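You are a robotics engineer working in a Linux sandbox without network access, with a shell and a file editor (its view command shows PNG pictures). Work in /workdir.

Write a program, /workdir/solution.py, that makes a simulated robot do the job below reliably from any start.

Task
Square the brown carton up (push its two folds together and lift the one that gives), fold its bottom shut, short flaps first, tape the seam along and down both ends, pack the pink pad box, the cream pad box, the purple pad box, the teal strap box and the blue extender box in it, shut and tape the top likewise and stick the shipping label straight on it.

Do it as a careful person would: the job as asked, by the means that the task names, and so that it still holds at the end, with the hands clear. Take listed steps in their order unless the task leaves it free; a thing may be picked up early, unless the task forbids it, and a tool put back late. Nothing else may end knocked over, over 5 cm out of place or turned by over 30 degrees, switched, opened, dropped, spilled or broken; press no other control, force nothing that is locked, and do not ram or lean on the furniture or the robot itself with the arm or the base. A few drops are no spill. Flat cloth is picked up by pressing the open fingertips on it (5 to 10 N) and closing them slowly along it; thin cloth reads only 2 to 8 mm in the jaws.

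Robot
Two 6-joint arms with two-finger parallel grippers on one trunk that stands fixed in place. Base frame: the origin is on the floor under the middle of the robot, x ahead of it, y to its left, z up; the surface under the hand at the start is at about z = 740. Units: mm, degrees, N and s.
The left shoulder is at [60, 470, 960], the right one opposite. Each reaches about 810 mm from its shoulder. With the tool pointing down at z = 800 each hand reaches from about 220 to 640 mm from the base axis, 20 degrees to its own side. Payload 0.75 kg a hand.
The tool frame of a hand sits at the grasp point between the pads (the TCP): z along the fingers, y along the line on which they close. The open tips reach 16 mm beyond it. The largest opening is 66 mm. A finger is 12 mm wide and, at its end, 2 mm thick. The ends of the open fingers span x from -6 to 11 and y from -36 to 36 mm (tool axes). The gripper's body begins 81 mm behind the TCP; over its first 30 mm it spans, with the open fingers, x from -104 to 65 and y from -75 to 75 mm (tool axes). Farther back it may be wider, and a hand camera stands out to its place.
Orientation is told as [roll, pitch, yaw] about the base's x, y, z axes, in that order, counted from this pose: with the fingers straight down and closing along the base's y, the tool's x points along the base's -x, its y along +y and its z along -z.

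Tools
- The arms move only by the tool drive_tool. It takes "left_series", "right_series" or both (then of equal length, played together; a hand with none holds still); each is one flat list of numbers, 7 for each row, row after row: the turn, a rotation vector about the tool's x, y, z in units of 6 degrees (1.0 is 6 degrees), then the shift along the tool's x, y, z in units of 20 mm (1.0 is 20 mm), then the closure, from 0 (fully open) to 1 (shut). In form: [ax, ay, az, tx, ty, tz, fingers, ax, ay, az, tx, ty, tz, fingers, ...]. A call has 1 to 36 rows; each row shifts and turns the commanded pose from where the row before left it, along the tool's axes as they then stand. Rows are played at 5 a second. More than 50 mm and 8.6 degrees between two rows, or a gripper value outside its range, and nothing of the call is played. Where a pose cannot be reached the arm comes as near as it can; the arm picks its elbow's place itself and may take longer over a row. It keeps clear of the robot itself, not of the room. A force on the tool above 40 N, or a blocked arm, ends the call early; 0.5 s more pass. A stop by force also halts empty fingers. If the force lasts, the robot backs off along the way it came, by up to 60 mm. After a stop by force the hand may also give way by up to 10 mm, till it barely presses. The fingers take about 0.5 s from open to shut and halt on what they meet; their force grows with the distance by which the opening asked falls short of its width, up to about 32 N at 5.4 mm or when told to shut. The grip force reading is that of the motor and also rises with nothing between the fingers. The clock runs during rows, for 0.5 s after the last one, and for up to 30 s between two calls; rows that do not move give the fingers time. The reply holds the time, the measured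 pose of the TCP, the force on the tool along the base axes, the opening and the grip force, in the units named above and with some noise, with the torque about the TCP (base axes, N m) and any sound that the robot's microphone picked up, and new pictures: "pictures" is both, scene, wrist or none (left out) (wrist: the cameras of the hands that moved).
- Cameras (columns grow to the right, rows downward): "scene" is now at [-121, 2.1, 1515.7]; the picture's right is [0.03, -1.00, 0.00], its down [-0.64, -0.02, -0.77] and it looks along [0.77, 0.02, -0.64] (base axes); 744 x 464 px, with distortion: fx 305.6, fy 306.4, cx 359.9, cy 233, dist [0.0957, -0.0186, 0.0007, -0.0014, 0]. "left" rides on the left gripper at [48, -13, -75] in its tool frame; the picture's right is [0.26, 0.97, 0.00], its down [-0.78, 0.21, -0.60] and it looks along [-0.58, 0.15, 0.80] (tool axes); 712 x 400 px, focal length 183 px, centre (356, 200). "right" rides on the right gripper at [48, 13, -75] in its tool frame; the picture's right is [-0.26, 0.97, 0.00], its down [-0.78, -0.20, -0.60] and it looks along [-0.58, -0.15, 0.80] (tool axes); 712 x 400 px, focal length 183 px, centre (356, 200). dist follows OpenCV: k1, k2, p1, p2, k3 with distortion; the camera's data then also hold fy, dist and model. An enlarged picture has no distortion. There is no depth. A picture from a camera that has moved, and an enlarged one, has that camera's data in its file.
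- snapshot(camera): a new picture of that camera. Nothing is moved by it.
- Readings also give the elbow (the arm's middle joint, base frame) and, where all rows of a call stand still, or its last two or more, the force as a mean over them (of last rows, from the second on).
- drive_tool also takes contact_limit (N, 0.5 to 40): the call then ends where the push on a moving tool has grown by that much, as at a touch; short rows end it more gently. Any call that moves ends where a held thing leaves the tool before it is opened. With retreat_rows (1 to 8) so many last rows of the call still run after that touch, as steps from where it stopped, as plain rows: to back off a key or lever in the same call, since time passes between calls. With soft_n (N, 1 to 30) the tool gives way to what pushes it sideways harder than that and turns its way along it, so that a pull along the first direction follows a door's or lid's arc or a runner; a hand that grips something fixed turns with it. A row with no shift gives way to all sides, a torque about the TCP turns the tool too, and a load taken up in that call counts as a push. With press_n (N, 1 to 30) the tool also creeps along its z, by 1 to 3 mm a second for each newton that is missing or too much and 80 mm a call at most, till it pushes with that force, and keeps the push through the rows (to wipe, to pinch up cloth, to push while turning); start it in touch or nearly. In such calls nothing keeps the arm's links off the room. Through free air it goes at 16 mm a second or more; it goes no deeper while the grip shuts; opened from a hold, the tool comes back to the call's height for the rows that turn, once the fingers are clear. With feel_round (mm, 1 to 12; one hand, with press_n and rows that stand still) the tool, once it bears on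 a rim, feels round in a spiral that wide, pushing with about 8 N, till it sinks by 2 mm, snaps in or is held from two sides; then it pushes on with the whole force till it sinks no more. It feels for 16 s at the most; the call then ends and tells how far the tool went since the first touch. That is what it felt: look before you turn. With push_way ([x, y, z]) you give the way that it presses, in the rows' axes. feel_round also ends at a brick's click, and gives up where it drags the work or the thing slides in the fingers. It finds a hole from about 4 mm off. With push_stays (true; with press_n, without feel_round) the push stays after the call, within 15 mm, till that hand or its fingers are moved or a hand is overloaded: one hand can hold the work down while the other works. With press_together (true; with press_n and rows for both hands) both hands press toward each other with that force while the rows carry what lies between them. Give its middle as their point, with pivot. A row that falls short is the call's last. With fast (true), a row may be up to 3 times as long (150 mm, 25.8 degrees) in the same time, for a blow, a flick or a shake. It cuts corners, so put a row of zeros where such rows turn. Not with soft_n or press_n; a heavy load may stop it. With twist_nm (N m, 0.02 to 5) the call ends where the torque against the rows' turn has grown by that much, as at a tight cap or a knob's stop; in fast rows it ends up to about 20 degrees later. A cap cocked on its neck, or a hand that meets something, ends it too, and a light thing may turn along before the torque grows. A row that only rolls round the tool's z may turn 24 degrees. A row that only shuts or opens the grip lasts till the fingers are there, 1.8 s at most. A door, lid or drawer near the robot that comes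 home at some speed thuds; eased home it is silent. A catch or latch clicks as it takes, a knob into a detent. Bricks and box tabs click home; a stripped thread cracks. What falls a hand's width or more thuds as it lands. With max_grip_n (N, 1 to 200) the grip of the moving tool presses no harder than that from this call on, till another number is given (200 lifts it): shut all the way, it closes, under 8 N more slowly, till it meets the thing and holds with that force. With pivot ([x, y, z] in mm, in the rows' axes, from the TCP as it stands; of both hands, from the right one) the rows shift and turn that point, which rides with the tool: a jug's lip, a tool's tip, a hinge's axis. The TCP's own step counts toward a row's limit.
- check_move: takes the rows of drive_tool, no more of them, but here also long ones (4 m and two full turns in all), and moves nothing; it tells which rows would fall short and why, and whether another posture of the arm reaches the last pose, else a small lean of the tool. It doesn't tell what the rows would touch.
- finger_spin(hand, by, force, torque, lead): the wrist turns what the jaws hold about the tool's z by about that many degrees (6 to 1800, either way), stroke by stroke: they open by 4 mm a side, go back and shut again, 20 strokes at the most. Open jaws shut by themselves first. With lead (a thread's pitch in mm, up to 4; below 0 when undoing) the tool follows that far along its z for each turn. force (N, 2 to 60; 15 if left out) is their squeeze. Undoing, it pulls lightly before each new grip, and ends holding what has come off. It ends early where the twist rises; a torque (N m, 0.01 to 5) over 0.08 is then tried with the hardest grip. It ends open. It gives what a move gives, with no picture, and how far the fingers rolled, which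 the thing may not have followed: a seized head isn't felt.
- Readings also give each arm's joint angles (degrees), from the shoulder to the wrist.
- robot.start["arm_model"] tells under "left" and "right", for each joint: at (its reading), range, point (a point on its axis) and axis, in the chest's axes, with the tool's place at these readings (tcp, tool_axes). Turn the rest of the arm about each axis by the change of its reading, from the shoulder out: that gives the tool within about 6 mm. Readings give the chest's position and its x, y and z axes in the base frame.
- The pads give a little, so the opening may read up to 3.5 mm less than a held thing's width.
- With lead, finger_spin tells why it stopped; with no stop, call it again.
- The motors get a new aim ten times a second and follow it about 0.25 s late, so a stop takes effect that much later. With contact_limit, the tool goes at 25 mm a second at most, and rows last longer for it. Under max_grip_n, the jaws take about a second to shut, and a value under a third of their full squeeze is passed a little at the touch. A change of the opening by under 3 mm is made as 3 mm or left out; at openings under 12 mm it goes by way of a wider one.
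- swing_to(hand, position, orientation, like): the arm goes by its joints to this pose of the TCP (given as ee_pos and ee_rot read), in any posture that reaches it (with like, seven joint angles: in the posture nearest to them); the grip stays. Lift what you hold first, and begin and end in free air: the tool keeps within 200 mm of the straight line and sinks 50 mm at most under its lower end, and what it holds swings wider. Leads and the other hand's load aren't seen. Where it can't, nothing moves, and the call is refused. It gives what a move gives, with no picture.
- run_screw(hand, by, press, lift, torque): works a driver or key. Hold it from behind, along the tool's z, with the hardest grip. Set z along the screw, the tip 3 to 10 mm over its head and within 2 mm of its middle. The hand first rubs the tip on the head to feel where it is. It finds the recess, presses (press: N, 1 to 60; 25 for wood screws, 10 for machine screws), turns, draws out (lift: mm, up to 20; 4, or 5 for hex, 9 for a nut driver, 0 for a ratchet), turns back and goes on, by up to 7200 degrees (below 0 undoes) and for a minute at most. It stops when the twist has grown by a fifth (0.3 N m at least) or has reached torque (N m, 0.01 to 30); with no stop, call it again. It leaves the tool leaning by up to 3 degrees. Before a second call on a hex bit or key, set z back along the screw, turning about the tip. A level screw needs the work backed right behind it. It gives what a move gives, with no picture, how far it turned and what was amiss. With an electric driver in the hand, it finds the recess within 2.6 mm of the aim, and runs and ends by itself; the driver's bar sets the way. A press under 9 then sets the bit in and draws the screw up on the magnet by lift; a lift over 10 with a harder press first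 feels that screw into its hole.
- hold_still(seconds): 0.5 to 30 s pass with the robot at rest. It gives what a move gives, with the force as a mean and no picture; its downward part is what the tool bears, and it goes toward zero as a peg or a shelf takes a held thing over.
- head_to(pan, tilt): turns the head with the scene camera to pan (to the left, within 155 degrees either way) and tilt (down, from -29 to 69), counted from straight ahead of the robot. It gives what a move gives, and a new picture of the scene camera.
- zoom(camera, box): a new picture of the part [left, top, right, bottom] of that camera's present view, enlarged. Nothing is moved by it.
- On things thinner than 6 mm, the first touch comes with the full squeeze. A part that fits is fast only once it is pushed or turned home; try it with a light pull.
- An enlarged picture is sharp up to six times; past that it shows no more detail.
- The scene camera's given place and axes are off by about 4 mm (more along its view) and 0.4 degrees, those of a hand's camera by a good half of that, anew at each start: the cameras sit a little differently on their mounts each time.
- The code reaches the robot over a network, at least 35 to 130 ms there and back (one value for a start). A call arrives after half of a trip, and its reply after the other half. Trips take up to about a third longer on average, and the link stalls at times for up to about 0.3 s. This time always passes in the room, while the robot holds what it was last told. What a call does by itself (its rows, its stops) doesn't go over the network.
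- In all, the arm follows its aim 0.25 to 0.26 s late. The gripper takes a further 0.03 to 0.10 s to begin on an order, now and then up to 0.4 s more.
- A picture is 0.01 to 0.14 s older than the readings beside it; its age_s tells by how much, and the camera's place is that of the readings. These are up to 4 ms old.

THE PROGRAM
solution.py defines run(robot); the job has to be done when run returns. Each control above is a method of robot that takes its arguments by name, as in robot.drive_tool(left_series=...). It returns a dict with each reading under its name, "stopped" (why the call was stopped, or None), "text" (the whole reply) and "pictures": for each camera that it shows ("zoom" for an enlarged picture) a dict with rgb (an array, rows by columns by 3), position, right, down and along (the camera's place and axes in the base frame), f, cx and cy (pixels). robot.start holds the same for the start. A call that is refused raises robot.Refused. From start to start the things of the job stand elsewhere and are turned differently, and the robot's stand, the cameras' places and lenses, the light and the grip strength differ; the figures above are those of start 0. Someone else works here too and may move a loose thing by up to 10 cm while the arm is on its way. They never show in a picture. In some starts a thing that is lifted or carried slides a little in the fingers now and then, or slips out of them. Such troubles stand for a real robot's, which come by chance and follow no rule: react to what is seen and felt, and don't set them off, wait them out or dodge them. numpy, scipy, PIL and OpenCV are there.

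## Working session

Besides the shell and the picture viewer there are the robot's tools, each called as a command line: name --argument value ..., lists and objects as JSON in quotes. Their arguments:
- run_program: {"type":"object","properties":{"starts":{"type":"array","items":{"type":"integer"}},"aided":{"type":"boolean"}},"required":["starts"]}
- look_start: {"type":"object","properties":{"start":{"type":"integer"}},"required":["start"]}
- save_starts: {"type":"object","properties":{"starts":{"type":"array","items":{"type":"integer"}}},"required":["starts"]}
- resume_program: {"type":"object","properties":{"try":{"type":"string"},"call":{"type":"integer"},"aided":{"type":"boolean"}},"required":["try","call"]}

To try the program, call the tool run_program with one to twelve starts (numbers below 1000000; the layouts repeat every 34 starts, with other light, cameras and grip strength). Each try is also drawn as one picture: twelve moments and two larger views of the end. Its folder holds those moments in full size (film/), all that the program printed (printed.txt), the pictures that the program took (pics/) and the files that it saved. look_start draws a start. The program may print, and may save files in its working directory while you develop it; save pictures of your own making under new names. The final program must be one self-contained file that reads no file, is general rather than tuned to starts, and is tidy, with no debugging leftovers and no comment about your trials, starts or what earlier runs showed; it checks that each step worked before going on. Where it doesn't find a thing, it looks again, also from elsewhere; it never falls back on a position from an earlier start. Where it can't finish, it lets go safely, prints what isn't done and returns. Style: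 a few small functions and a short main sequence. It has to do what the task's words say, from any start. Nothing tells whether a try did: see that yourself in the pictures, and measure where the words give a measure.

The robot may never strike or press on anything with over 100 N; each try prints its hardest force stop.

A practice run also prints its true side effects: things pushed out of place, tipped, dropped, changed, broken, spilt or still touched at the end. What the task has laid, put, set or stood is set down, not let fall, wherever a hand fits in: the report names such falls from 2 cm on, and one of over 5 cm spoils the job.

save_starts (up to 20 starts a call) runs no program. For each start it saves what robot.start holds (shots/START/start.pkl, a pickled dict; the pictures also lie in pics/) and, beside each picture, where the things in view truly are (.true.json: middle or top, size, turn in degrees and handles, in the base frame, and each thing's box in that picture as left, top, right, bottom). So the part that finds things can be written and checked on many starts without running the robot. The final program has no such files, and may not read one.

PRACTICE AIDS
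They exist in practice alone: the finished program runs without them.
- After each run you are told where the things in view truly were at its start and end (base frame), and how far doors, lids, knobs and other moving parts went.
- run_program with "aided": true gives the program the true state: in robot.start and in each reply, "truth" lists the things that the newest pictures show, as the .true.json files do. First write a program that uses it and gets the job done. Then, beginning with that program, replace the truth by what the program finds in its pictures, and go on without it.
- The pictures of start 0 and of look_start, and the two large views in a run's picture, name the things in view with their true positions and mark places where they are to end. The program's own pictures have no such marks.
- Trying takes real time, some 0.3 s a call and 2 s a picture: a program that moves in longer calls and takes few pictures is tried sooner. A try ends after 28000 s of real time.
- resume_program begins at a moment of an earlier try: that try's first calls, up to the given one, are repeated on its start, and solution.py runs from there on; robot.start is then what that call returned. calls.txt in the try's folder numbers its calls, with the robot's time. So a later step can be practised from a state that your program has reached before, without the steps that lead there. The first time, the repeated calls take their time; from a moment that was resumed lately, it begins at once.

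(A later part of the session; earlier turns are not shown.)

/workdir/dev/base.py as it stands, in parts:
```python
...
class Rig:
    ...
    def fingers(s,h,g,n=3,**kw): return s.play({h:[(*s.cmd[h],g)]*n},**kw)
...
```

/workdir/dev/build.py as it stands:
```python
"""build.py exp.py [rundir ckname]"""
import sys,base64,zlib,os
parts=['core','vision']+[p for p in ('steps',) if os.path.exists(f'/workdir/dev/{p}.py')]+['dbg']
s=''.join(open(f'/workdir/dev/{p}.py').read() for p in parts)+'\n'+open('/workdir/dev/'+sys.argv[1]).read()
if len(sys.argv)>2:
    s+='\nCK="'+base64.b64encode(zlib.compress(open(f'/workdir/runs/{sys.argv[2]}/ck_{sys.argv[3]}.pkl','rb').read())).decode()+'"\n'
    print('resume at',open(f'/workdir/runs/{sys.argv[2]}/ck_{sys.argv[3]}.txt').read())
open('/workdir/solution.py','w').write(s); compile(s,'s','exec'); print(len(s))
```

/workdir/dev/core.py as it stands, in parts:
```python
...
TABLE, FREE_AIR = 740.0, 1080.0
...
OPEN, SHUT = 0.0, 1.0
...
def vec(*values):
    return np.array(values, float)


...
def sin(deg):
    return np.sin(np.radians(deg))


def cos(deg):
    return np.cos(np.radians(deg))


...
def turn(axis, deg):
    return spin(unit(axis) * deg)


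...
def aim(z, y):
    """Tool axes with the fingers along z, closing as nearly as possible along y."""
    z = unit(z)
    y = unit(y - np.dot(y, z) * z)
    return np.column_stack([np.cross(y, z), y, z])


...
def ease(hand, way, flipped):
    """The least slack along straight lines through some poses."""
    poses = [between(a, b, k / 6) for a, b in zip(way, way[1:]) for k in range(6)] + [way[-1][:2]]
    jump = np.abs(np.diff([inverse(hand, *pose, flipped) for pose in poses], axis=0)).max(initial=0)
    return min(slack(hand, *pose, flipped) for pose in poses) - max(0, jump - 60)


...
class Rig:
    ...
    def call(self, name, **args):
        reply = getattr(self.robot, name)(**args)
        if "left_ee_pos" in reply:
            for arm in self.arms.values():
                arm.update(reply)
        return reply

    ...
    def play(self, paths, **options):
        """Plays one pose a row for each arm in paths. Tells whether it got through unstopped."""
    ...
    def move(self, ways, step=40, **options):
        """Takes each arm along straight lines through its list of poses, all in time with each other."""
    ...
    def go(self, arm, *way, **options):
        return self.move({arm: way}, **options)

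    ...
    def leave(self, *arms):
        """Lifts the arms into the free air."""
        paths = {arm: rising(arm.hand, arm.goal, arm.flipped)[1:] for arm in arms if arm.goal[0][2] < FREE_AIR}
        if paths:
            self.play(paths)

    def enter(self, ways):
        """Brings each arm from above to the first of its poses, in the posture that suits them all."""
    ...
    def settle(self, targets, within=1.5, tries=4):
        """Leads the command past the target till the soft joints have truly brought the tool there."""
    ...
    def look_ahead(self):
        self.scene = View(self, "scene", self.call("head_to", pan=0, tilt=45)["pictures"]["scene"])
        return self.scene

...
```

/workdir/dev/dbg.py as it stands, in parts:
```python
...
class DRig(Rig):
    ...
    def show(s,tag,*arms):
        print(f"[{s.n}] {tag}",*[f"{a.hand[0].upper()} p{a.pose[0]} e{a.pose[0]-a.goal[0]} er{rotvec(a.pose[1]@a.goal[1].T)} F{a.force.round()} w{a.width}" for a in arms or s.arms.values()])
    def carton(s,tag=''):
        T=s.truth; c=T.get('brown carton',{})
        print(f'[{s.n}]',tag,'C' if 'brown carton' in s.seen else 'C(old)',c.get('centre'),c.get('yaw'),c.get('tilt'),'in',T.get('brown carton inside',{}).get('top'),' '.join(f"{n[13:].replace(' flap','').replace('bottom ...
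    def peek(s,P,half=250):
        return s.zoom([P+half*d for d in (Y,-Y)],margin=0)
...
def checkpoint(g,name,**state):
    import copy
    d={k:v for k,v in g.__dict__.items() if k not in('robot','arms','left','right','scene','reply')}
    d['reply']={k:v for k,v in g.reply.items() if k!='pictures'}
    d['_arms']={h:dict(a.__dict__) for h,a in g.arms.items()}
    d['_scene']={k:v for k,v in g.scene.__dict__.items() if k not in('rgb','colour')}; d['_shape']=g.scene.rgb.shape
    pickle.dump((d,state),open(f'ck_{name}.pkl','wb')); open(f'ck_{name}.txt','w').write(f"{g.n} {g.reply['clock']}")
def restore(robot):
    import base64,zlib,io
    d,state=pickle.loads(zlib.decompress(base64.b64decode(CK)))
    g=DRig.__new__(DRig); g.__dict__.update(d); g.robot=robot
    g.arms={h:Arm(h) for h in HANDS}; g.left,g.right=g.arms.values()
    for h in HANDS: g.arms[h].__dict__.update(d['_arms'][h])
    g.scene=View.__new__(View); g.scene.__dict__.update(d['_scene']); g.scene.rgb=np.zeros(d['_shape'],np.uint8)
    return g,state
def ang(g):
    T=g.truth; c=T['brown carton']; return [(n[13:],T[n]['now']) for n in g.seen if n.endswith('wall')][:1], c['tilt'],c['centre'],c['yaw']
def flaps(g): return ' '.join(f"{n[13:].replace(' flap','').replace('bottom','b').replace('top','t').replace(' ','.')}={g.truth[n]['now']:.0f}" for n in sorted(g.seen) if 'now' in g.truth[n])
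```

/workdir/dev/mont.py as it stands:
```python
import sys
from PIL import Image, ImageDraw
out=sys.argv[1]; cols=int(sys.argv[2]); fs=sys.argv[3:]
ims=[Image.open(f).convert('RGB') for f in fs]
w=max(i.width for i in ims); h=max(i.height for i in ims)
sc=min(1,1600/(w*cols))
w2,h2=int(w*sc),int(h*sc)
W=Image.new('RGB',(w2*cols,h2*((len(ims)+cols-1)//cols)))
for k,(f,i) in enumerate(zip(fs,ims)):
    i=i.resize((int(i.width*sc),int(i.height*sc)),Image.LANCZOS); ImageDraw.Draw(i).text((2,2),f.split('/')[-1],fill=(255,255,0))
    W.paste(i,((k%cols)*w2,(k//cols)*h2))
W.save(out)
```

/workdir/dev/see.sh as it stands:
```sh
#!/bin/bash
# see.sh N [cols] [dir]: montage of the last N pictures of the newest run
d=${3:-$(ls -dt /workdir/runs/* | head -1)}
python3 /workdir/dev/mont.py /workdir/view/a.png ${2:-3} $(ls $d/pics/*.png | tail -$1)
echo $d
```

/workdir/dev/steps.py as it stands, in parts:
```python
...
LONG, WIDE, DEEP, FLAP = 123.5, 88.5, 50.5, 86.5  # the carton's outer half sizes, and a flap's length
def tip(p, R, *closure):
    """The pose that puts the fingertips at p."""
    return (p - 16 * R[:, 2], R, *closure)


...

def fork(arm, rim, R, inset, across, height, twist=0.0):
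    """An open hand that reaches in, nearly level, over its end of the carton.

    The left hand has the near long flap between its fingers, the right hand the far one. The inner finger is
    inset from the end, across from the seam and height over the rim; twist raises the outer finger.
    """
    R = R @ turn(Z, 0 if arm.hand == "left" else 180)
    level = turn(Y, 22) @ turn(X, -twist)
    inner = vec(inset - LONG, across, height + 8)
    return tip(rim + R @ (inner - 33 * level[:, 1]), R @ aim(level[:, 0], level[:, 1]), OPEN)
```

View /workdir/view/a.png

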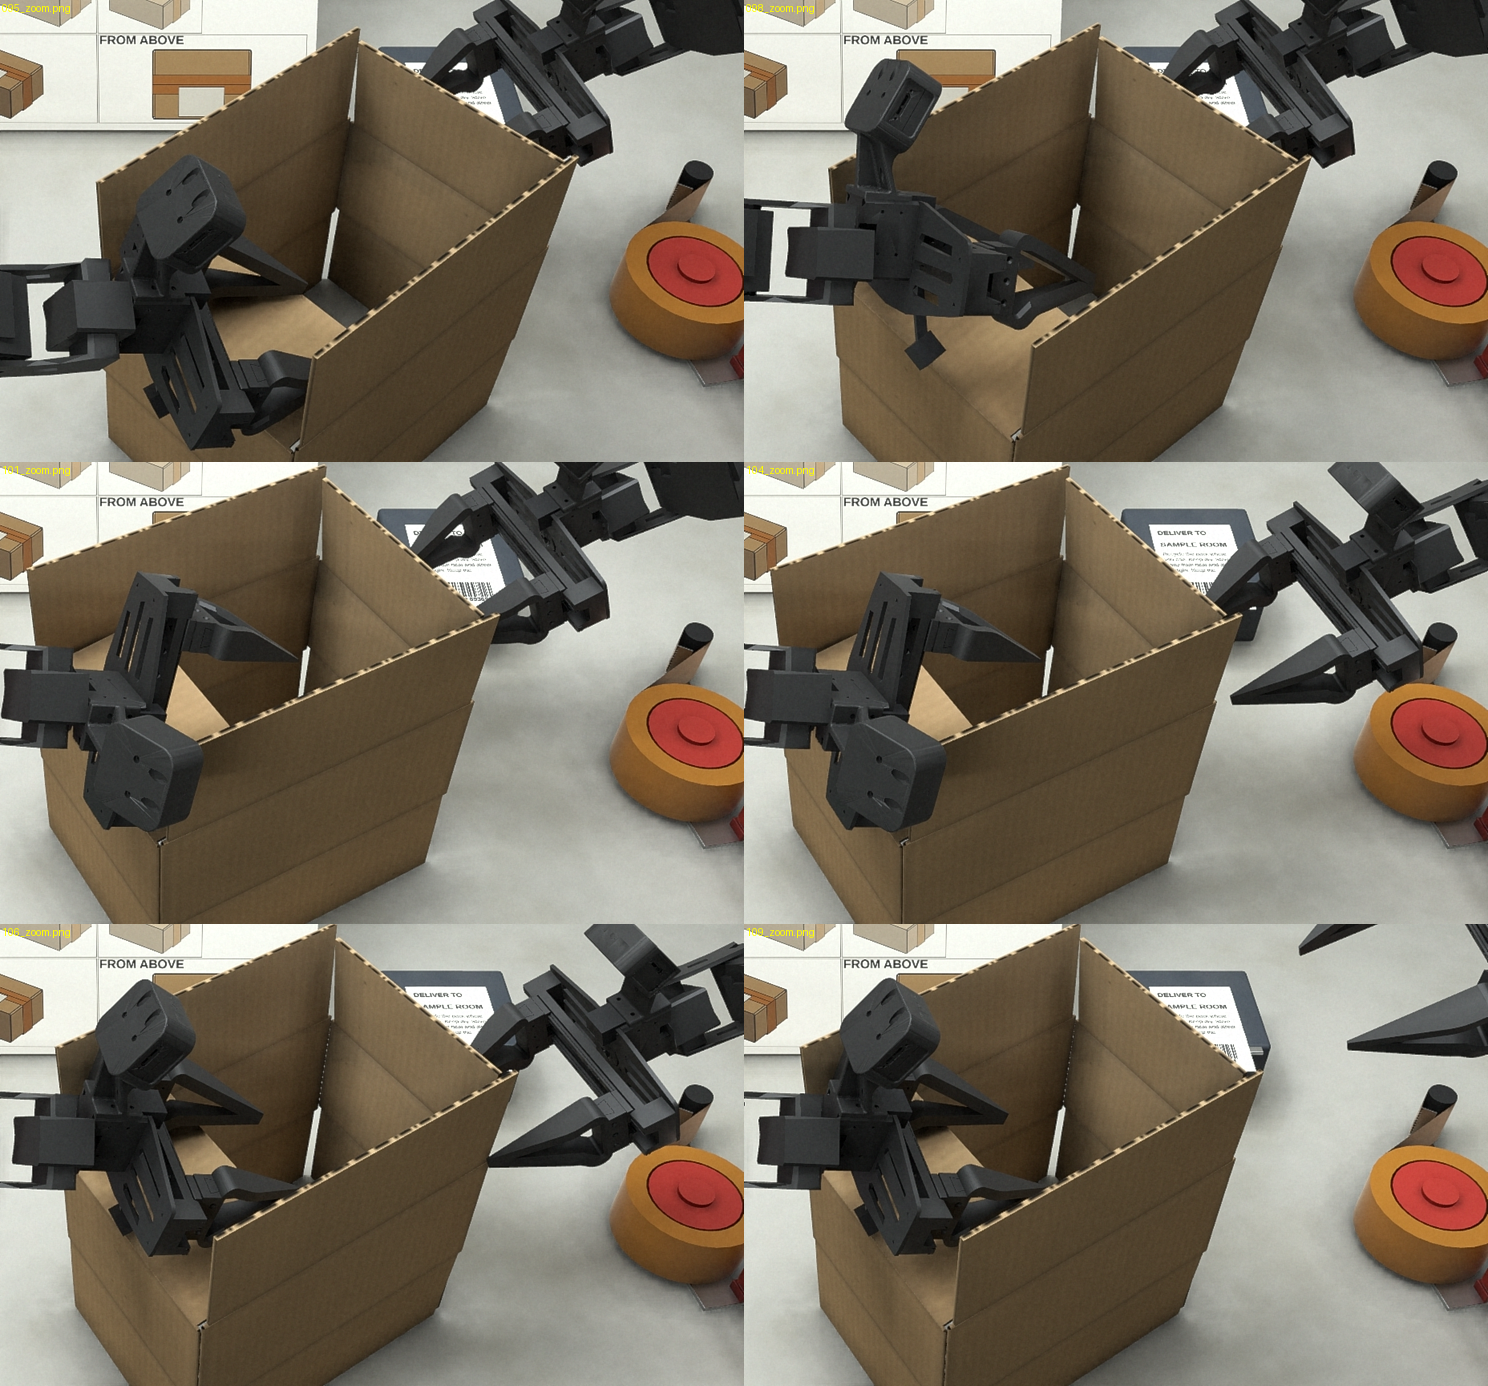

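```bash
cd /workdir && python3 - <<'E'
s=open('dev/steps.py').read()
i=s.index('def fork(')
s=s[:i]+'''def fork(arm, rim, R, side, inset, across, height, twist=0.0):
    """An open hand that reaches in, nearly level, over its end of the carton.

    It has the near (side -1) or the far (side 1) long flap between its fingers. The inner finger is inset
    from the end, across from the seam toward that flap and height over the rim; twist raises the outer finger.
    """
    end = -1 if arm.hand == "left" else 1
    R, side = R @ turn(Z, 90 + 90 * end), -end * side
    level = turn(Y, 22) @ turn(X, side * twist)
    inner = vec(inset - LONG, side * across, height + 8)
    return tip(rim + R @ (inner + 33 * side * level[:, 1]), R @ aim(level[:, 0], level[:, 1]), OPEN)
'''
open('dev/steps.py','w').write(s)
E
cat > dev/e14.py <<'E'
def run(robot):
    g,st=restore(robot); L,Rt=g.left,g.right; arms=(L,Rt)
    rim=vec(402,-150,TABLE+137+50); R=turn(Z,-73); M=rim
    F=lambda a,*p: fork(a,rim,R,*p)
    def short(a,t): return F(a,-1,3+52*sin(t)-3*cos(t),50,42*cos(t))
    def shut(a,s,up): return [F(a,s,55,*p) for p in ((50,up,0),(42,up,35),(10,up,35),(-12,up,25),(-31,up,4))]
    ways={a:[short(a,t) for t in (-25,0,45,90)]+shut(a,-1,0) for a in arms}
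    ways[Rt]+=shut(Rt,1,0)
    print([(round(ease(a.hand,ways[a],False)),round(ease(a.hand,ways[a],True))) for a in arms])
    g.enter(ways); g.look_ahead()
    def st(t): g.show(t); print('   ',flaps(g),ang(g)[1:]); g.peek(M,250)
    g.settle({a:ways[a][0][:2] for a in arms}); g.show('pre')
    g.play({a:[short(a,t) for t in np.arange(-20,91,7.3)] for a in arms})
    g.move({a:[F(a,-1,55,50,-12)] for a in arms},step=4); st('short')
    g.move({a:shut(a,-1,-12)[:3] for a in arms},step=6); st('half')
    g.move({a:shut(a,-1,-12)[3:] for a in arms},step=6); st('near')
    g.go(L,F(L,-1,55,-31,25),F(L,-1,55,42,25),step=15); g.go(L,F(L,-1,55,42,-8,5),step=6)
    g.go(Rt,F(Rt,-1,40,-31,20),F(Rt,-1,-25,-31,20),F(Rt,1,-25,50,12),F(Rt,1,55,50,12),step=20); st('moved')
    g.go(Rt,*shut(Rt,1,10),F(Rt,1,55,-33,-4),step=6); st('far')
    g.go(L,F(L,-1,55,42,25),F(L,-1,55,-33,25),step=15); g.go(L,F(L,-1,55,-33,-6),step=6)
    g.go(Rt,F(Rt,1,45,-33,25)); g.leave(Rt); st('left')
    checkpoint(g,'shut',rim=rim,R=R)
E
python3 dev/build.py e14.py 027_start6 up
```

```text
resume at 63 111.5
35584
```

resume_program --try "027_start6" --call 63 --aided true

```text
start 6: the program ran to its end; ended at 155 s after 23 calls; force stops 0; side effects: order carton left bottom is still touched; order carton front bottom is still touched; picture: runs/030_start6/film.png
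truly, at the start (base frame, mm): brown carton middle [420.0, -65.0, 742.0], turned -90.0 degrees; pink pad box middle [493.0, 284.0, 767.0], turned 3.0 degrees; brown carton inside top [375.0, -65.0, 828.0], turned -90.0 degrees; cream pad box middle [348.0, 282.0, 767.0], turned -2.0 degrees; purple pad box middle [538.0, 198.0, 767.0], turned 1.0 degrees; teal strap box middle [415.0, 197.0, 764.0], turned 4.0 degrees; blue extender box middle [303.0, 196.0, 764.0], turned -3.0 degrees; shipping label middle [654.0, -275.0, 815.0], turned -90.0 degrees; goods board middle [423.0, 240.0, 744.0], turned -89.0 degrees; brown carton left bottom flap middle [330.0, -30.0, 749.0], turned to 0.0 degrees (shut 90.0, open 0.0); brown carton front bottom flap middle [326.0, -65.0, 742.0], turned to 0.0 degrees (shut 90.0, open 0.0); brown carton left wall middle [420.0, -30.0, 749.0], turned to 2.0 degrees (shut 90.0, open 0.0); brown carton back bottom flap middle [326.0, -235.0, 752.0], turned to 0.0 degrees (shut 90.0, open 0.0); brown carton back wall middle [420.0, -235.0, 752.0], turned to 178.0 degrees (shut 90.0, open 0.0); brown carton left top flap middle [510.0, -30.0, 749.0], turned to 0.0 degrees (shut 90.0, open 0.0); brown carton front top flap middle [514.0, -65.0, 742.0], turned to 0.0 degrees (shut 90.0, open 0.0)
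truly, at the end (base frame, mm): brown carton middle [395.0, -148.0, 876.0], turned -95.0 degrees; pink pad box middle [493.0, 284.0, 767.0], turned 3.0 degrees; brown carton inside top [482.0, -156.0, 921.0], turned -95.0 degrees; cream pad box middle [348.0, 282.0, 767.0], turned -2.0 degrees; purple pad box middle [538.0, 198.0, 767.0], turned 1.0 degrees; teal strap box middle [415.0, 197.0, 764.0], turned 4.0 degrees; blue extender box middle [303.0, 196.0, 764.0], turned -3.0 degrees; brown carton front bottom flap middle [384.0, -147.0, 969.0], turned to -15.0 degrees (shut 90.0, open 0.0); brown carton left bottom flap middle [492.0, -66.0, 948.0], turned to 54.0 degrees (shut 90.0, open 0.0); brown carton left wall middle [494.0, -31.0, 876.0], turned to 92.2 degrees (shut 90.0, open 0.0); brown carton right bottom flap middle [472.0, -238.0, 947.0], turned to 56.7 degrees (shut 90.0, open 0.0); brown carton front top flap middle [393.0, -148.0, 783.0], turned to -2.5 degrees (shut 90.0, open 0.0); brown carton back bottom flap middle [570.0, -157.0, 970.0], turned to -1.4 degrees (shut 90.0, open 0.0); brown carton left top flap middle [494.0, -31.0, 786.0], turned to -0.0 degrees (shut 90.0, open 0.0); brown carton right wall middle [471.0, -274.0, 876.0], turned to 92.2 degrees (shut 90.0, open 0.0); brown carton back wall middle [569.0, -157.0, 876.0], turned to 87.8 degrees (shut 90.0, open 0.0)
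truly, parts that move: brown carton left bottom flap turns from 90 (shut) to 0 (open) degrees: 0 at the start, 0 to 93.2 on the way, 54 at the end; brown carton front bottom flap turns from 90 (shut) to 0 (open) degrees: 0 at the start, -15 to 3.8 on the way, -15 at the end; brown carton left wall turns from 90 (shut) to 0 (open) degrees: 2 at the start, 2 to 92.2 on the way, 92.2 at the end; brown carton back bottom flap turns from 90 (shut) to 0 (open) degrees: 0 at the start, -1.4 to 0 on the way, -1.4 at the end; brown carton back wall turns from 90 (shut) to 0 (open) degrees: 178 at the start, 87.8 to 178 on the way, 87.8 at the end; brown carton left top flap turns from 90 (shut) to 0 (open) degrees: 0 at the start, 0 to 0 on the way, -0 at the end; brown carton front top flap turns from 90 (shut) to 0 (open) degrees: 0 at the start, -2.5 to 0.6 on the way, -2.5 at the end; brown carton right bottom flap turns from 90 (shut) to 0 (open) degrees: -0 at the start, -0 to 100.2 on the way, 56.7 at the end
[(10, 10), (19, 12)]
[68] pre L p[276.2 -21.4 978.1] e[0.1 0.7 3. ] er[-0.1 -0.2  0. ] F[-3. 14.  1.] w66.0 R p[ 369.9 -326.1  978.5] e[0.7 2.  0.9] er[0.2 0.1 0.3] F[1. 0. 4.] w65.5
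[70] short L p[297.1 -98.1 938.9] e[-1.1 -3.5  9.9] er[-1.  -0.9 -0.3] F[ 1. -2.  8.] w66.0 R p[ 348.  -252.2  932.3] e[1.  1.8 3.3] er[ 0.8 -0.6  0.3] F[ 4. -1.  9.] w65.5
    front.b=-1 front.t=1 left.b=92 left.t=-0 left.wall=88 right.b=100 right.t=0 right.wall=88 (90, [313.0, -170.0, 876.0], -73.0)
[72] half L p[342.3 -91.3 956.7] e[-2.  -3.3 10.1] er[-1.1 -0.5 -0.5] F[-9. 11.  8.] w65.5 R p[ 390.1 -231.7  956.2] e[1.2 2.1 9.6] er[ 1.4 -1.6  0.2] F[-10.  -3.  10.] w64.9
    back.b=-1 back.wall=92 front.b=4 left.b=90 left.wall=88 right.b=90 right.t=0 right.wall=88 (91, [340.0, -161.0, 876.0], -73.0)
[74] near L p[376.7 -74.  940.2] e[ 0.7 -2.4  9.1] er[-0.7 -0.5 -0.2] F[-5.  8.  8.] w66.0 R p[ 425.6 -227.5  936.6] e[1.4 2.  5.5] er[ 0.5 -0.6  0.2] F[-11.   0.   4.] w65.5
    back.b=-1 front.b=1 left.b=93 left.t=0 left.wall=88 right.b=98 right.t=0 right.wall=88 (90, [369.0, -154.0, 876.0], -71.0)
[78] moved L p[307.1 -95.9 944.1] e[ 0.8 -2.7  8.5] er[-1.2 -0.8 -0.3] F[ 1. -2.  6.] w66.0 R p[ 507.1 -209.   954.4] e[ 1.3 -3.6  1.4] er[ 0.  -0.1 -0.2] F[16.  2. -2.] w65.5
    back.b=-1 back.wall=88 front.b=-1 left.b=88 left.wall=92 right.b=69 right.t=0 right.wall=92 (90, [363.0, -158.0, 876.0], -65.0)
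[80] far L p[303.6 -96.9 942.4] e[-2.7 -3.6  6.7] er[-1.  -0.8 -0.6] F[-1. -0.  6.] w65.8 R p[ 427.6 -229.4  942.4] e[1.3 0.3 5.4] er[ 0.6 -0.  -0.7] F[4. 0. 8.] w65.3
    back.b=-1 back.wall=88 front.b=-2 left.b=90 left.wall=92 right.b=90 right.t=0 right.wall=92 (90, [347.0, -162.0, 876.0], -75.0)
[85] left L p[377.1 -75.3 965.6] e[-0.5 -5.  30.6] er[-2.3 -3.2 -1.1] F[-2.  0. 17.] w66.0 R p[ 386.1 -262.8 1089.4] e[ 0.1 -0.5 -0.5] er[-0.1  0.2 -0. ] F[11.  2. -0.] w65.5
    back.b=-1 front.b=-15 front.t=-2 left.b=54 left.t=-0 left.wall=92 right.b=57 right.wall=92 (90, [395.0, -148.0, 876.0], -95.0)
```

```bash
cd /workdir && dev/see.sh 6 2
```

```text
/workdir/runs/030_start6
```

View /workdir/view/a.png

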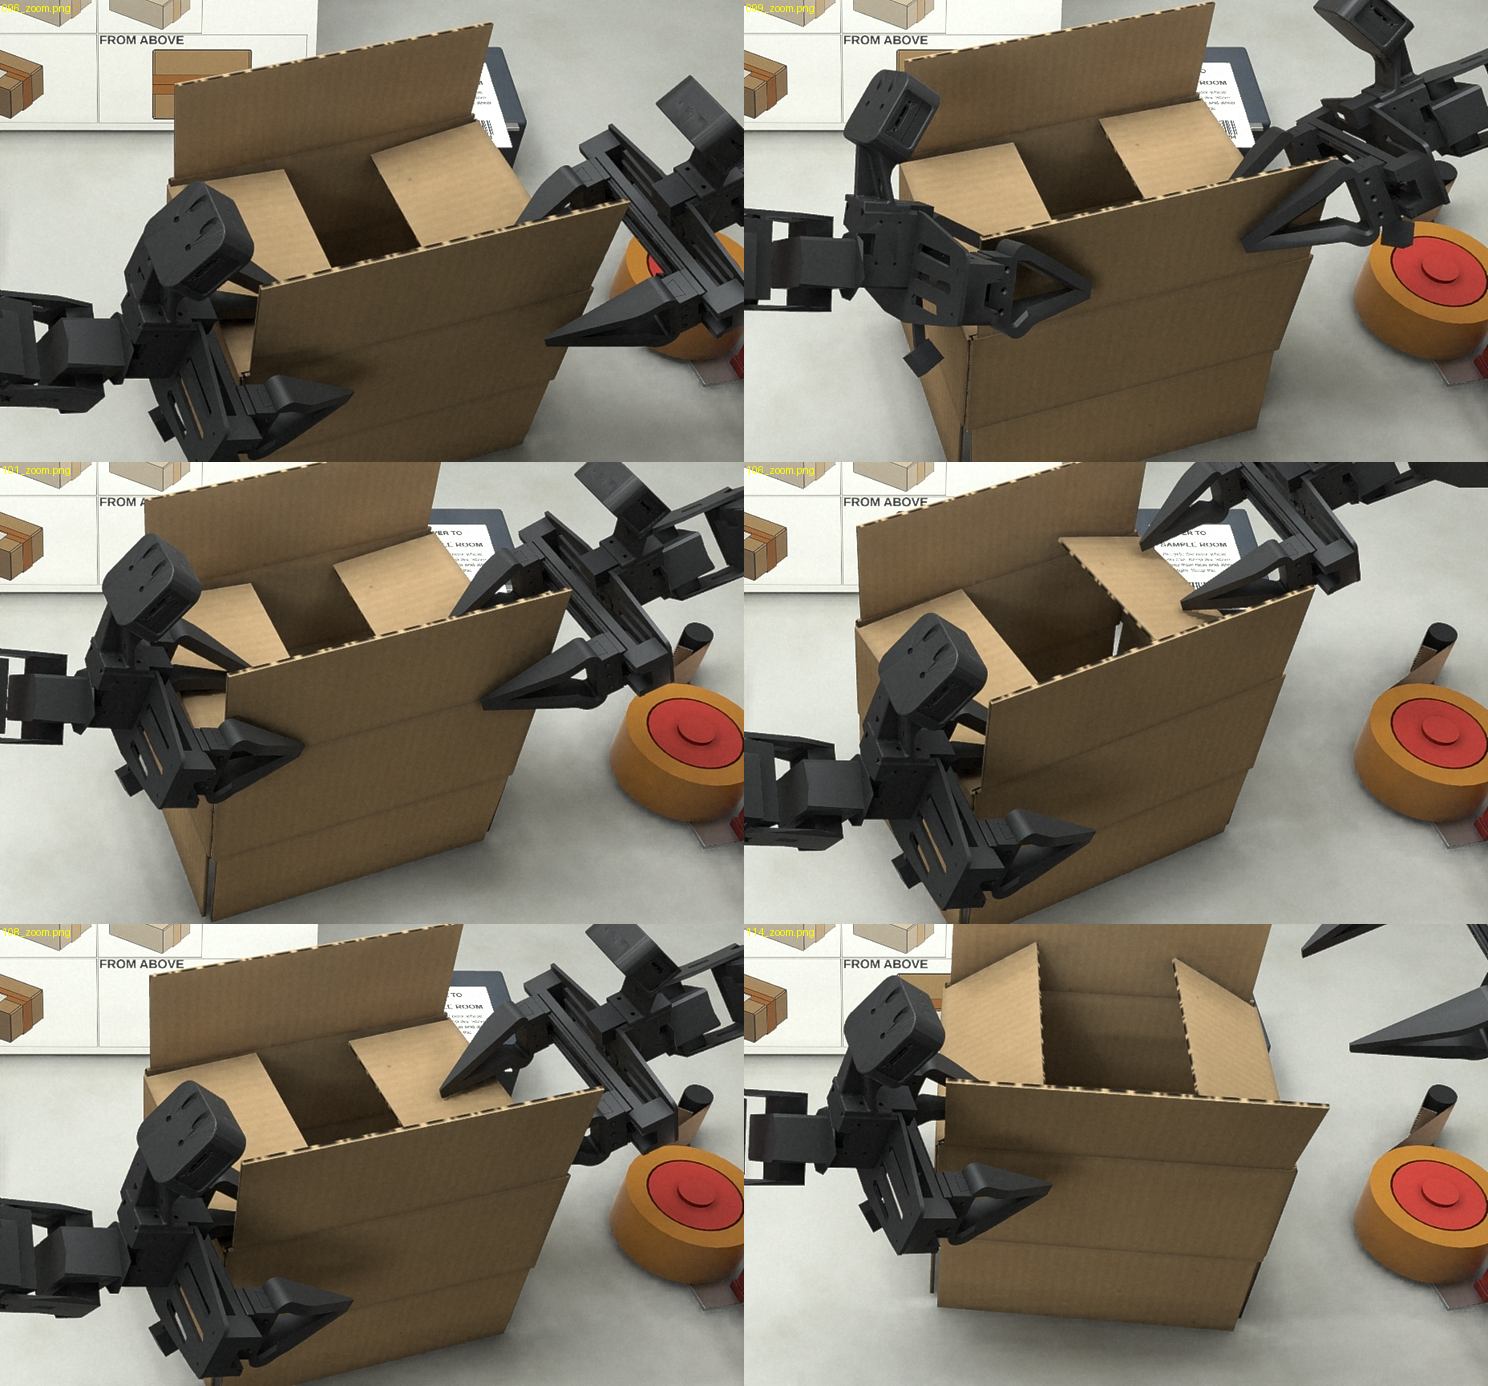

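```bash
cd /workdir && sed -i 's/def fork(arm, rim, R, side, inset, across, height, twist=0.0):/def fork(arm, rim, R, side, inset, across, height, twist=0.0, tilt=22.0):/; s/level = turn(Y, 22) @ turn(X, side \* twist)/level = turn(Y, tilt) @ turn(X, side * twist)/' dev/steps.py
cat > dev/e14.py <<'E'
def run(robot):
    g,st=restore(robot); L,Rt=g.left,g.right; arms=(L,Rt)
    rim=vec(402,-150,TABLE+137+50); R=turn(Z,-73); M=rim
    F=lambda a,*p: fork(a,rim,R,*p)
    def short(a,t): return F(a,-1,3+52*sin(t)-3*cos(t),50,42*cos(t),0,np.interp(t,[0,90],[22,35]))
    def shut(a,s,up): return [F(a,s,52,*p) for p in ((50,up-12,0,35),(42,up-8,35,35),(25,up-8,40,35),(10,up-8,40,35),(-12,up-4,30,30),(-31,up,4,22))]
    ways={a:[short(a,t) for t in (-25,0,45,90)]+shut(a,-1,0) for a in arms}
    print([(round(ease(a.hand,ways[a],False)),round(ease(a.hand,ways[a],True))) for a in arms])
    g.enter(ways); g.look_ahead()
    def st(t,pic=True):
        g.show(t); print('   ',flaps(g),ang(g)[1:])
        if pic: g.peek(M,250)
    g.play({a:[short(a,t) for t in np.arange(-20,91,7.3)] for a in arms})
    for k in range(6):
        g.move({a:[shut(a,-1,-14)[k]] for a in arms},step=5); st(k,k in (0,2,3,5))
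E
python3 dev/build.py e14.py 027_start6 up
```

```text
resume at 63 111.5
35066
```

resume_program --try "027_start6" --call 63 --aided true

```text
start 6: the program ran to its end; ended at 138 s after 15 calls; force stops 0; side effects: order carton left bottom is still touched; order carton right bottom is still touched; picture: runs/031_start6/film.png
truly, at the start (base frame, mm): brown carton middle [420.0, -65.0, 742.0], turned -90.0 degrees; pink pad box middle [493.0, 284.0, 767.0], turned 3.0 degrees; brown carton inside top [375.0, -65.0, 828.0], turned -90.0 degrees; cream pad box middle [348.0, 282.0, 767.0], turned -2.0 degrees; purple pad box middle [538.0, 198.0, 767.0], turned 1.0 degrees; teal strap box middle [415.0, 197.0, 764.0], turned 4.0 degrees; blue extender box middle [303.0, 196.0, 764.0], turned -3.0 degrees; shipping label middle [654.0, -275.0, 815.0], turned -90.0 degrees; goods board middle [423.0, 240.0, 744.0], turned -89.0 degrees; brown carton left bottom flap middle [330.0, -30.0, 749.0], turned to 0.0 degrees (shut 90.0, open 0.0); brown carton front bottom flap middle [326.0, -65.0, 742.0], turned to 0.0 degrees (shut 90.0, open 0.0); brown carton left wall middle [420.0, -30.0, 749.0], turned to 2.0 degrees (shut 90.0, open 0.0); brown carton back bottom flap middle [326.0, -235.0, 752.0], turned to 0.0 degrees (shut 90.0, open 0.0); brown carton back wall middle [420.0, -235.0, 752.0], turned to 178.0 degrees (shut 90.0, open 0.0); brown carton left top flap middle [510.0, -30.0, 749.0], turned to 0.0 degrees (shut 90.0, open 0.0); brown carton front top flap middle [514.0, -65.0, 742.0], turned to 0.0 degrees (shut 90.0, open 0.0)
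truly, at the end (base frame, mm): brown carton middle [371.0, -157.0, 876.0], turned -70.0 degrees; pink pad box middle [493.0, 284.0, 767.0], turned 3.0 degrees; brown carton inside top [453.0, -127.0, 920.0], turned -70.0 degrees; cream pad box middle [348.0, 282.0, 767.0], turned -2.0 degrees; purple pad box middle [538.0, 198.0, 767.0], turned 1.0 degrees; teal strap box middle [415.0, 197.0, 764.0], turned 4.0 degrees; blue extender box middle [303.0, 196.0, 764.0], turned -3.0 degrees; shipping label middle [654.0, -275.0, 815.0], turned -90.0 degrees; brown carton left bottom flap middle [426.0, -57.0, 917.0], turned to 96.6 degrees (shut 90.0, open 0.0); brown carton right bottom flap middle [482.0, -205.0, 915.0], turned to 100.3 degrees (shut 90.0, open 0.0); brown carton left wall middle [413.0, -16.0, 876.0], turned to 87.7 degrees (shut 90.0, open 0.0); brown carton right wall middle [495.0, -245.0, 876.0], turned to 87.7 degrees (shut 90.0, open 0.0); brown carton front bottom flap middle [373.0, -156.0, 970.0], turned to 1.3 degrees (shut 90.0, open 0.0); brown carton left top flap middle [412.0, -16.0, 786.0], turned to 0.0 degrees (shut 90.0, open 0.0); brown carton front top flap middle [370.0, -157.0, 783.0], turned to -0.2 degrees (shut 90.0, open 0.0); brown carton back bottom flap middle [538.0, -104.0, 969.0], turned to -1.3 degrees (shut 90.0, open 0.0)
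truly, parts that move: brown carton left bottom flap turns from 90 (shut) to 0 (open) degrees: 0 at the start, 0 to 106.2 on the way, 96.6 at the end; brown carton front bottom flap turns from 90 (shut) to 0 (open) degrees: 0 at the start, -1.4 to 8.5 on the way, 1.3 at the end; brown carton left wall turns from 90 (shut) to 0 (open) degrees: 2 at the start, 2 to 88.6 on the way, 87.7 at the end; brown carton back bottom flap turns from 90 (shut) to 0 (open) degrees: 0 at the start, -1.5 to 0 on the way, -1.3 at the end; brown carton back wall turns from 90 (shut) to 0 (open) degrees: 178 at the start, 91.4 to 178 on the way, 91.4 at the end; brown carton left top flap turns from 90 (shut) to 0 (open) degrees: 0 at the start, 0 to 0 on the way, 0 at the end; brown carton front top flap turns from 90 (shut) to 0 (open) degrees: 0 at the start, -0.4 to 0.1 on the way, -0.2 at the end; brown carton right bottom flap turns from 90 (shut) to 0 (open) degrees: -0 at the start, -0 to 114.8 on the way, 100.3 at the end
[(2, 2), (33, 12)]
[69] 0 L p[298.3 -94.6 927.9] e[ 0.4 -1.3  9.8] er[-0.8 -1.2 -0. ] F[ 4. -2.  5.] w66.0 R p[ 348.4 -252.5  922.2] e[1.1 2.7 4.1] er[ 0.7 -0.9  0.3] F[-1.  2.  9.] w65.3
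    front.b=-1 front.t=-0 left.b=106 left.t=-0 left.wall=88 right.b=115 right.t=0 right.wall=88 (90, [314.0, -170.0, 876.0], -73.0)
[71] 1 L p[ 314.4 -101.1  944.9] e[-0.  -1.4  7.3] er[-0.1 -2.5 -1.7] F[-7. 16.  6.] w65.1 R p[ 359.9 -238.5  944.9] e[2.4 2.2 7.2] er[ 1.4 -3.7  1.9] F[ 1. -4. -2.] w64.6
    back.b=-2 front.b=4 front.t=0 left.b=104 left.wall=88 right.b=105 right.t=0 right.wall=88 (90, [314.0, -171.0, 877.0], -73.0)
[72] 2 L p[333.3 -95.8 948. ] e[ 0.6 -0.4  8.4] er[-0.3 -1.8 -0.9] F[-11.  18.   5.] w65.1 R p[ 377.5 -233.   948. ] e[2.4 1.  8.5] er[ 1.8 -3.4  2. ] F[-8. -6.  7.] w64.4
    back.b=-2 back.wall=92 front.b=8 left.b=102 left.wall=88 right.b=103 right.t=0 right.wall=88 (90, [329.0, -167.0, 877.0], -74.0)
[74] 3 L p[348.3 -91.  948. ] e[1.2 0.  8.4] er[-0.6 -0.9 -0.5] F[-11.  17.   6.] w65.5 R p[ 392.1 -229.   947.3] e[2.7 0.6 7.8] er[ 1.5 -2.7  1.3] F[-10.  -6.   5.] w64.4
    back.b=-2 back.wall=91 front.b=8 left.b=102 left.wall=89 right.b=103 right.t=0 right.wall=89 (91, [343.0, -163.0, 877.0], -74.0)
[76] 4 L p[361.5 -83.4 947.4] e[-2.1 -2.3  8.1] er[-0.5 -0.4 -0.4] F[ 2. -8.  2.] w65.8 R p[ 409.9 -227.5  947.1] e[1.2 1.1 7.8] er[ 0.7 -1.2  0.2] F[-13.  -1.   8.] w64.6
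    back.b=-2 front.b=2 left.b=99 left.t=0 left.wall=89 right.b=100 right.t=0 right.wall=89 (91, [362.0, -158.0, 876.0], -73.0)
[77] 5 L p[376.6 -69.6 937.2] e[ 1.5 -0.8  8.1] er[-0.4 -0.7  0.2] F[ 2. -4.  6.] w66.0 R p[ 426.  -230.9  934.3] e[0.9 1.4 5.1] er[ 0.5 -1.1  0.2] F[-12.  -1.   6.] w65.3
    front.b=1 front.t=-0 left.b=97 left.t=0 left.wall=88 right.b=100 right.t=0 right.wall=88 (91, [371.0, -157.0, 876.0], -70.0)
```

```bash
cd /workdir && cat > dev/e15.py <<'E'
def run(robot):
    g,st=restore(robot); L,Rt=g.left,g.right; arms=(L,Rt)
    rim=vec(402,-150,TABLE+137+46); R=turn(Z,-73); M=rim
    def push(a,t,r=55):
        end=-1 if a is L else 1; u=-end*R[:,0]
        lean=np.interp(t,[0,90,130,170],[30,30,22,0])
        p=rim-120*u+r*(sin(t)*u+cos(t)*Z)+5*(sin(t)*Z-cos(t)*u)
        return tip(p,aim(sin(lean)*u-cos(lean)*Z,np.cross(Z,u)),SHUT)
    ways={a:[push(a,t) for t in (-25,0,45,90,130)] for a in arms}
    print([(round(ease(a.hand,ways[a],False)),round(ease(a.hand,ways[a],True))) for a in arms])
    g.enter(ways); g.look_ahead()
    def st(t): print(t,g.reply['clock'],flaps(g),ang(g)[2:])
    def go(a0,a1): g.play({a:[push(a,t) for t in np.linspace(a0,a1,int(abs(a1-a0)/8)+2)] for a in arms})
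    go(-20,110); st('110'); go(110,20); st('free'); g.call('hold_still',seconds=10); st('free')
    for hold in (1,1,4):
        go(20,110)
        for _ in range(hold): g.call('hold_still',seconds=30)
        st('110'); go(110,20); st('free'); g.call('hold_still',seconds=20); st('free')
    g.peek(M,250)
E
python3 dev/build.py e15.py 027_start6 up
```

```text
resume at 63 111.5
35217
```

resume_program --try "027_start6" --call 63 --aided true

```text
start 6: the program ran to its end; ended at 405 s after 23 calls; force stops 0; side effects: none; picture: runs/032_start6/film.png
truly, at the start (base frame, mm): brown carton middle [420.0, -65.0, 742.0], turned -90.0 degrees; pink pad box middle [493.0, 284.0, 767.0], turned 3.0 degrees; brown carton inside top [375.0, -65.0, 828.0], turned -90.0 degrees; cream pad box middle [348.0, 282.0, 767.0], turned -2.0 degrees; purple pad box middle [538.0, 198.0, 767.0], turned 1.0 degrees; teal strap box middle [415.0, 197.0, 764.0], turned 4.0 degrees; blue extender box middle [303.0, 196.0, 764.0], turned -3.0 degrees; shipping label middle [654.0, -275.0, 815.0], turned -90.0 degrees; goods board middle [423.0, 240.0, 744.0], turned -89.0 degrees; brown carton left bottom flap middle [330.0, -30.0, 749.0], turned to 0.0 degrees (shut 90.0, open 0.0); brown carton front bottom flap middle [326.0, -65.0, 742.0], turned to 0.0 degrees (shut 90.0, open 0.0); brown carton left wall middle [420.0, -30.0, 749.0], turned to 2.0 degrees (shut 90.0, open 0.0); brown carton back bottom flap middle [326.0, -235.0, 752.0], turned to 0.0 degrees (shut 90.0, open 0.0); brown carton back wall middle [420.0, -235.0, 752.0], turned to 178.0 degrees (shut 90.0, open 0.0); brown carton left top flap middle [510.0, -30.0, 749.0],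 turned to 0.0 degrees (shut 90.0, open 0.0); brown carton front top flap middle [514.0, -65.0, 742.0], turned to 0.0 degrees (shut 90.0, open 0.0)
truly, at the end (base frame, mm): brown carton middle [317.0, -173.0, 876.0], turned -73.0 degrees; pink pad box middle [493.0, 284.0, 767.0], turned 3.0 degrees; brown carton inside top [400.0, -148.0, 921.0], turned -73.0 degrees; cream pad box middle [348.0, 282.0, 767.0], turned -2.0 degrees; purple pad box middle [538.0, 198.0, 767.0], turned 1.0 degrees; teal strap box middle [415.0, 197.0, 764.0], turned 4.0 degrees; blue extender box middle [303.0, 196.0, 764.0], turned -3.0 degrees; shipping label middle [654.0, -275.0, 815.0], turned -90.0 degrees; brown carton left bottom flap middle [375.0, -72.0, 940.0], turned to 66.7 degrees (shut 90.0, open 0.0); brown carton right bottom flap middle [427.0, -228.0, 938.0], turned to 69.7 degrees (shut 90.0, open 0.0); brown carton left wall middle [365.0, -34.0, 876.0], turned to 87.8 degrees (shut 90.0, open 0.0); brown carton right wall middle [437.0, -267.0, 876.0], turned to 87.8 degrees (shut 90.0, open 0.0); brown carton back bottom flap middle [485.0, -127.0, 970.0], turned to -0.9 degrees (shut 90.0, open 0.0); brown carton front bottom flap middle [317.0, -174.0, 970.0], turned to -0.4 degrees (shut 90.0, open 0.0); brown carton back wall middle [485.0, -128.0, 876.0], turned to 92.2 degrees (shut 90.0, open 0.0); brown carton left top flap middle [365.0, -34.0, 787.0], turned to -0.0 degrees (shut 90.0, open 0.0)
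truly, parts that move: brown carton left bottom flap turns from 90 (shut) to 0 (open) degrees: 0 at the start, 0 to 111.1 on the way, 66.7 at the end; brown carton front bottom flap turns from 90 (shut) to 0 (open) degrees: 0 at the start, -0.5 to 0.7 on the way, -0.4 at the end; brown carton left wall turns from 90 (shut) to 0 (open) degrees: 2 at the start, 2 to 87.9 on the way, 87.8 at the end; brown carton back bottom flap turns from 90 (shut) to 0 (open) degrees: 0 at the start, -1.1 to 0 on the way, -0.9 at the end; brown carton back wall turns from 90 (shut) to 0 (open) degrees: 178 at the start, 92.1 to 178 on the way, 92.2 at the end; brown carton left top flap turns from 90 (shut) to 0 (open) degrees: 0 at the start, 0 to 0 on the way, -0 at the end; brown carton front top flap turns from 90 (shut) to 0 (open) degrees: 0 at the start, 0 to 0 on the way, 0 at the end; brown carton right bottom flap turns from 90 (shut) to 0 (open) degrees: -0 at the start, -0 to 115.9 on the way, 69.7 at the end
[(24, 1), (46, 20)]
110 126.3 back.b=-1 back.wall=92 front.b=-0 left.b=100 left.wall=88 right.b=111 right.t=0 right.wall=88 ([312.0, -169.0, 876.0], -72.0)
free 129.6 back.b=-1 back.wall=92 front.b=-0 left.b=52 left.wall=88 right.b=58 right.t=0 right.wall=88 ([313.0, -172.0, 876.0], -72.0)
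free 140.1 back.b=-1 back.wall=92 front.b=-0 left.b=52 left.wall=88 right.b=58 right.t=0 right.wall=88 ([313.0, -172.0, 876.0], -72.0)
110 173.9 back.b=-1 back.wall=92 front.b=-0 left.b=105 left.wall=88 right.b=116 right.t=0 right.wall=88 ([314.0, -172.0, 876.0], -72.0)
free 177.2 back.b=-1 back.wall=92 front.b=-0 left.b=63 left.t=-0 left.wall=88 right.b=69 right.wall=88 ([315.0, -172.0, 876.0], -73.0)
free 197.8 back.b=-1 back.wall=92 front.b=-0 left.b=63 left.t=-0 left.wall=88 right.b=69 right.wall=88 ([315.0, -172.0, 876.0], -73.0)
110 231.6 back.b=-1 back.wall=92 front.b=-0 left.b=106 left.wall=88 right.b=116 right.t=0 right.wall=88 ([315.0, -172.0, 876.0], -72.0)
free 234.8 back.b=-1 back.wall=92 front.b=-0 left.b=63 left.t=-0 left.wall=88 right.b=70 right.wall=88 ([316.0, -173.0, 876.0], -72.0)
free 255.5 back.b=-1 back.wall=92 front.b=-0 left.b=63 left.t=-0 left.wall=88 right.b=70 right.wall=88 ([316.0, -173.0, 876.0], -72.0)
110 381.4 back.b=-1 back.wall=92 front.b=-0 left.b=111 left.wall=88 right.b=116 right.t=0 right.wall=88 ([316.0, -173.0, 876.0], -72.0)
free 384.6 back.b=-1 back.wall=92 front.b=-0 left.b=67 left.t=-0 left.wall=88 right.b=70 right.wall=88 ([317.0, -173.0, 876.0], -73.0)
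free 405.2 back.b=-1 back.wall=92 front.b=-0 left.b=67 left.t=-0 left.wall=88 right.b=70 right.wall=88 ([317.0, -173.0, 876.0], -73.0)
```

```bash
cd /workdir
cat >> dev/steps.py <<'E'


def opening(mm):
    return 1 - mm / 66


def own_end(arm, R):
    """The carton's axes as this hand sees them, with x running inward from its end."""
    return R if arm.hand == "left" else R @ turn(Z, 180)


def short_flap(arm, rim, R, angle):
    """Shut fingertips that have pushed this hand's short flap in by that angle."""
    R, lean = own_end(arm, R), np.interp(angle, [0, 90, 130], [45, 40, 30])
    touch = vec(3.5 - LONG, 0, -4) + turn(Y, angle) @ vec(-6, 0, 55)
    return tip(rim + R @ touch, R @ aim(vec(sin(lean), 0, -cos(lean)), Y), SHUT)


def long_flap(arm, rim, R, side, angle, gap, lift=0.0, inset=45.0):
    """Fingers on both faces of a long flap that is turned in by that angle, the inner one holding the short flap down."""
    R = own_end(arm, R)
    flap = turn(X, side * angle)
    height = 17 * np.tan(np.radians(angle)) - 4 + lift
    p = vec(inset - LONG, side * (WIDE - 3.5), 0) + flap @ vec(0, side * 1.75, height)
    return tip(rim + R @ p, R @ flap @ aim(vec(cos(32), 0, -sin(32)), Y), opening(gap))
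E
cat > dev/e16.py <<'E'
def run(robot):
    g,st=restore(robot); L,Rt=g.left,g.right; arms=(L,Rt)
    rim=vec(402,-150,TABLE+137+50); R=turn(Z,-73); M=rim
    def st(t,pic=True):
        g.show(t); print('   ',flaps(g),ang(g)[1:])
        if pic: g.peek(M,250)
    S=lambda a,t: short_flap(a,rim,R,t)
    for side in (1,-1):
        ways={a:[S(a,t) for t in (-25,0,45,110)]+[long_flap(a,rim,R,side,0,66,110)]+[long_flap(a,rim,R,side,t,8) for t in (0,35,70)] for a in arms}
        print(side,[(round(ease(a.hand,ways[a],False)),round(ease(a.hand,ways[a],True))) for a in arms])
    F=lambda a,*p: long_flap(a,rim,R,-1,*p)
    g.enter(ways); g.look_ahead()
    g.play({a:[S(a,t) for t in np.arange(-20,111,8)] for a in arms}); g.call('hold_still',seconds=6)
    g.move({a:[S(a,30)] for a in arms}); st('short')
    g.move({a:[(S(a,30)[0]+70*Z,S(a,30)[1],OPEN),F(a,0,66,110),F(a,0,66,50)] for a in arms},step=20)
    g.settle({a:F(a,0,66,50)[:2] for a in arms}); st('over')
    g.play({a:[F(a,0,8,50)]*4 for a in arms})
    g.move({a:[F(a,0,8,-5)] for a in arms},step=8); st('down')
    for t0,t1 in ((0,25),(25,50),(50,70)):
        g.play({a:[F(a,t,8,-5) for t in np.linspace(t0,t1,7)] for a in arms}); st(t1)
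    g.call('hold_still',seconds=8)
    g.play({a:[F(a,t,8,10) for t in np.linspace(70,40,6)]+[F(a,40,30,30)]*3 for a in arms})
    g.move({a:[F(a,40,30,40,-25)] for a in arms},step=15); st('free')
    g.leave(*arms)
    checkpoint(g,'rolled',rim=rim,R=R)
E
python3 dev/build.py e16.py 027_start6 up
```

```text
resume at 63 111.5
36637
```

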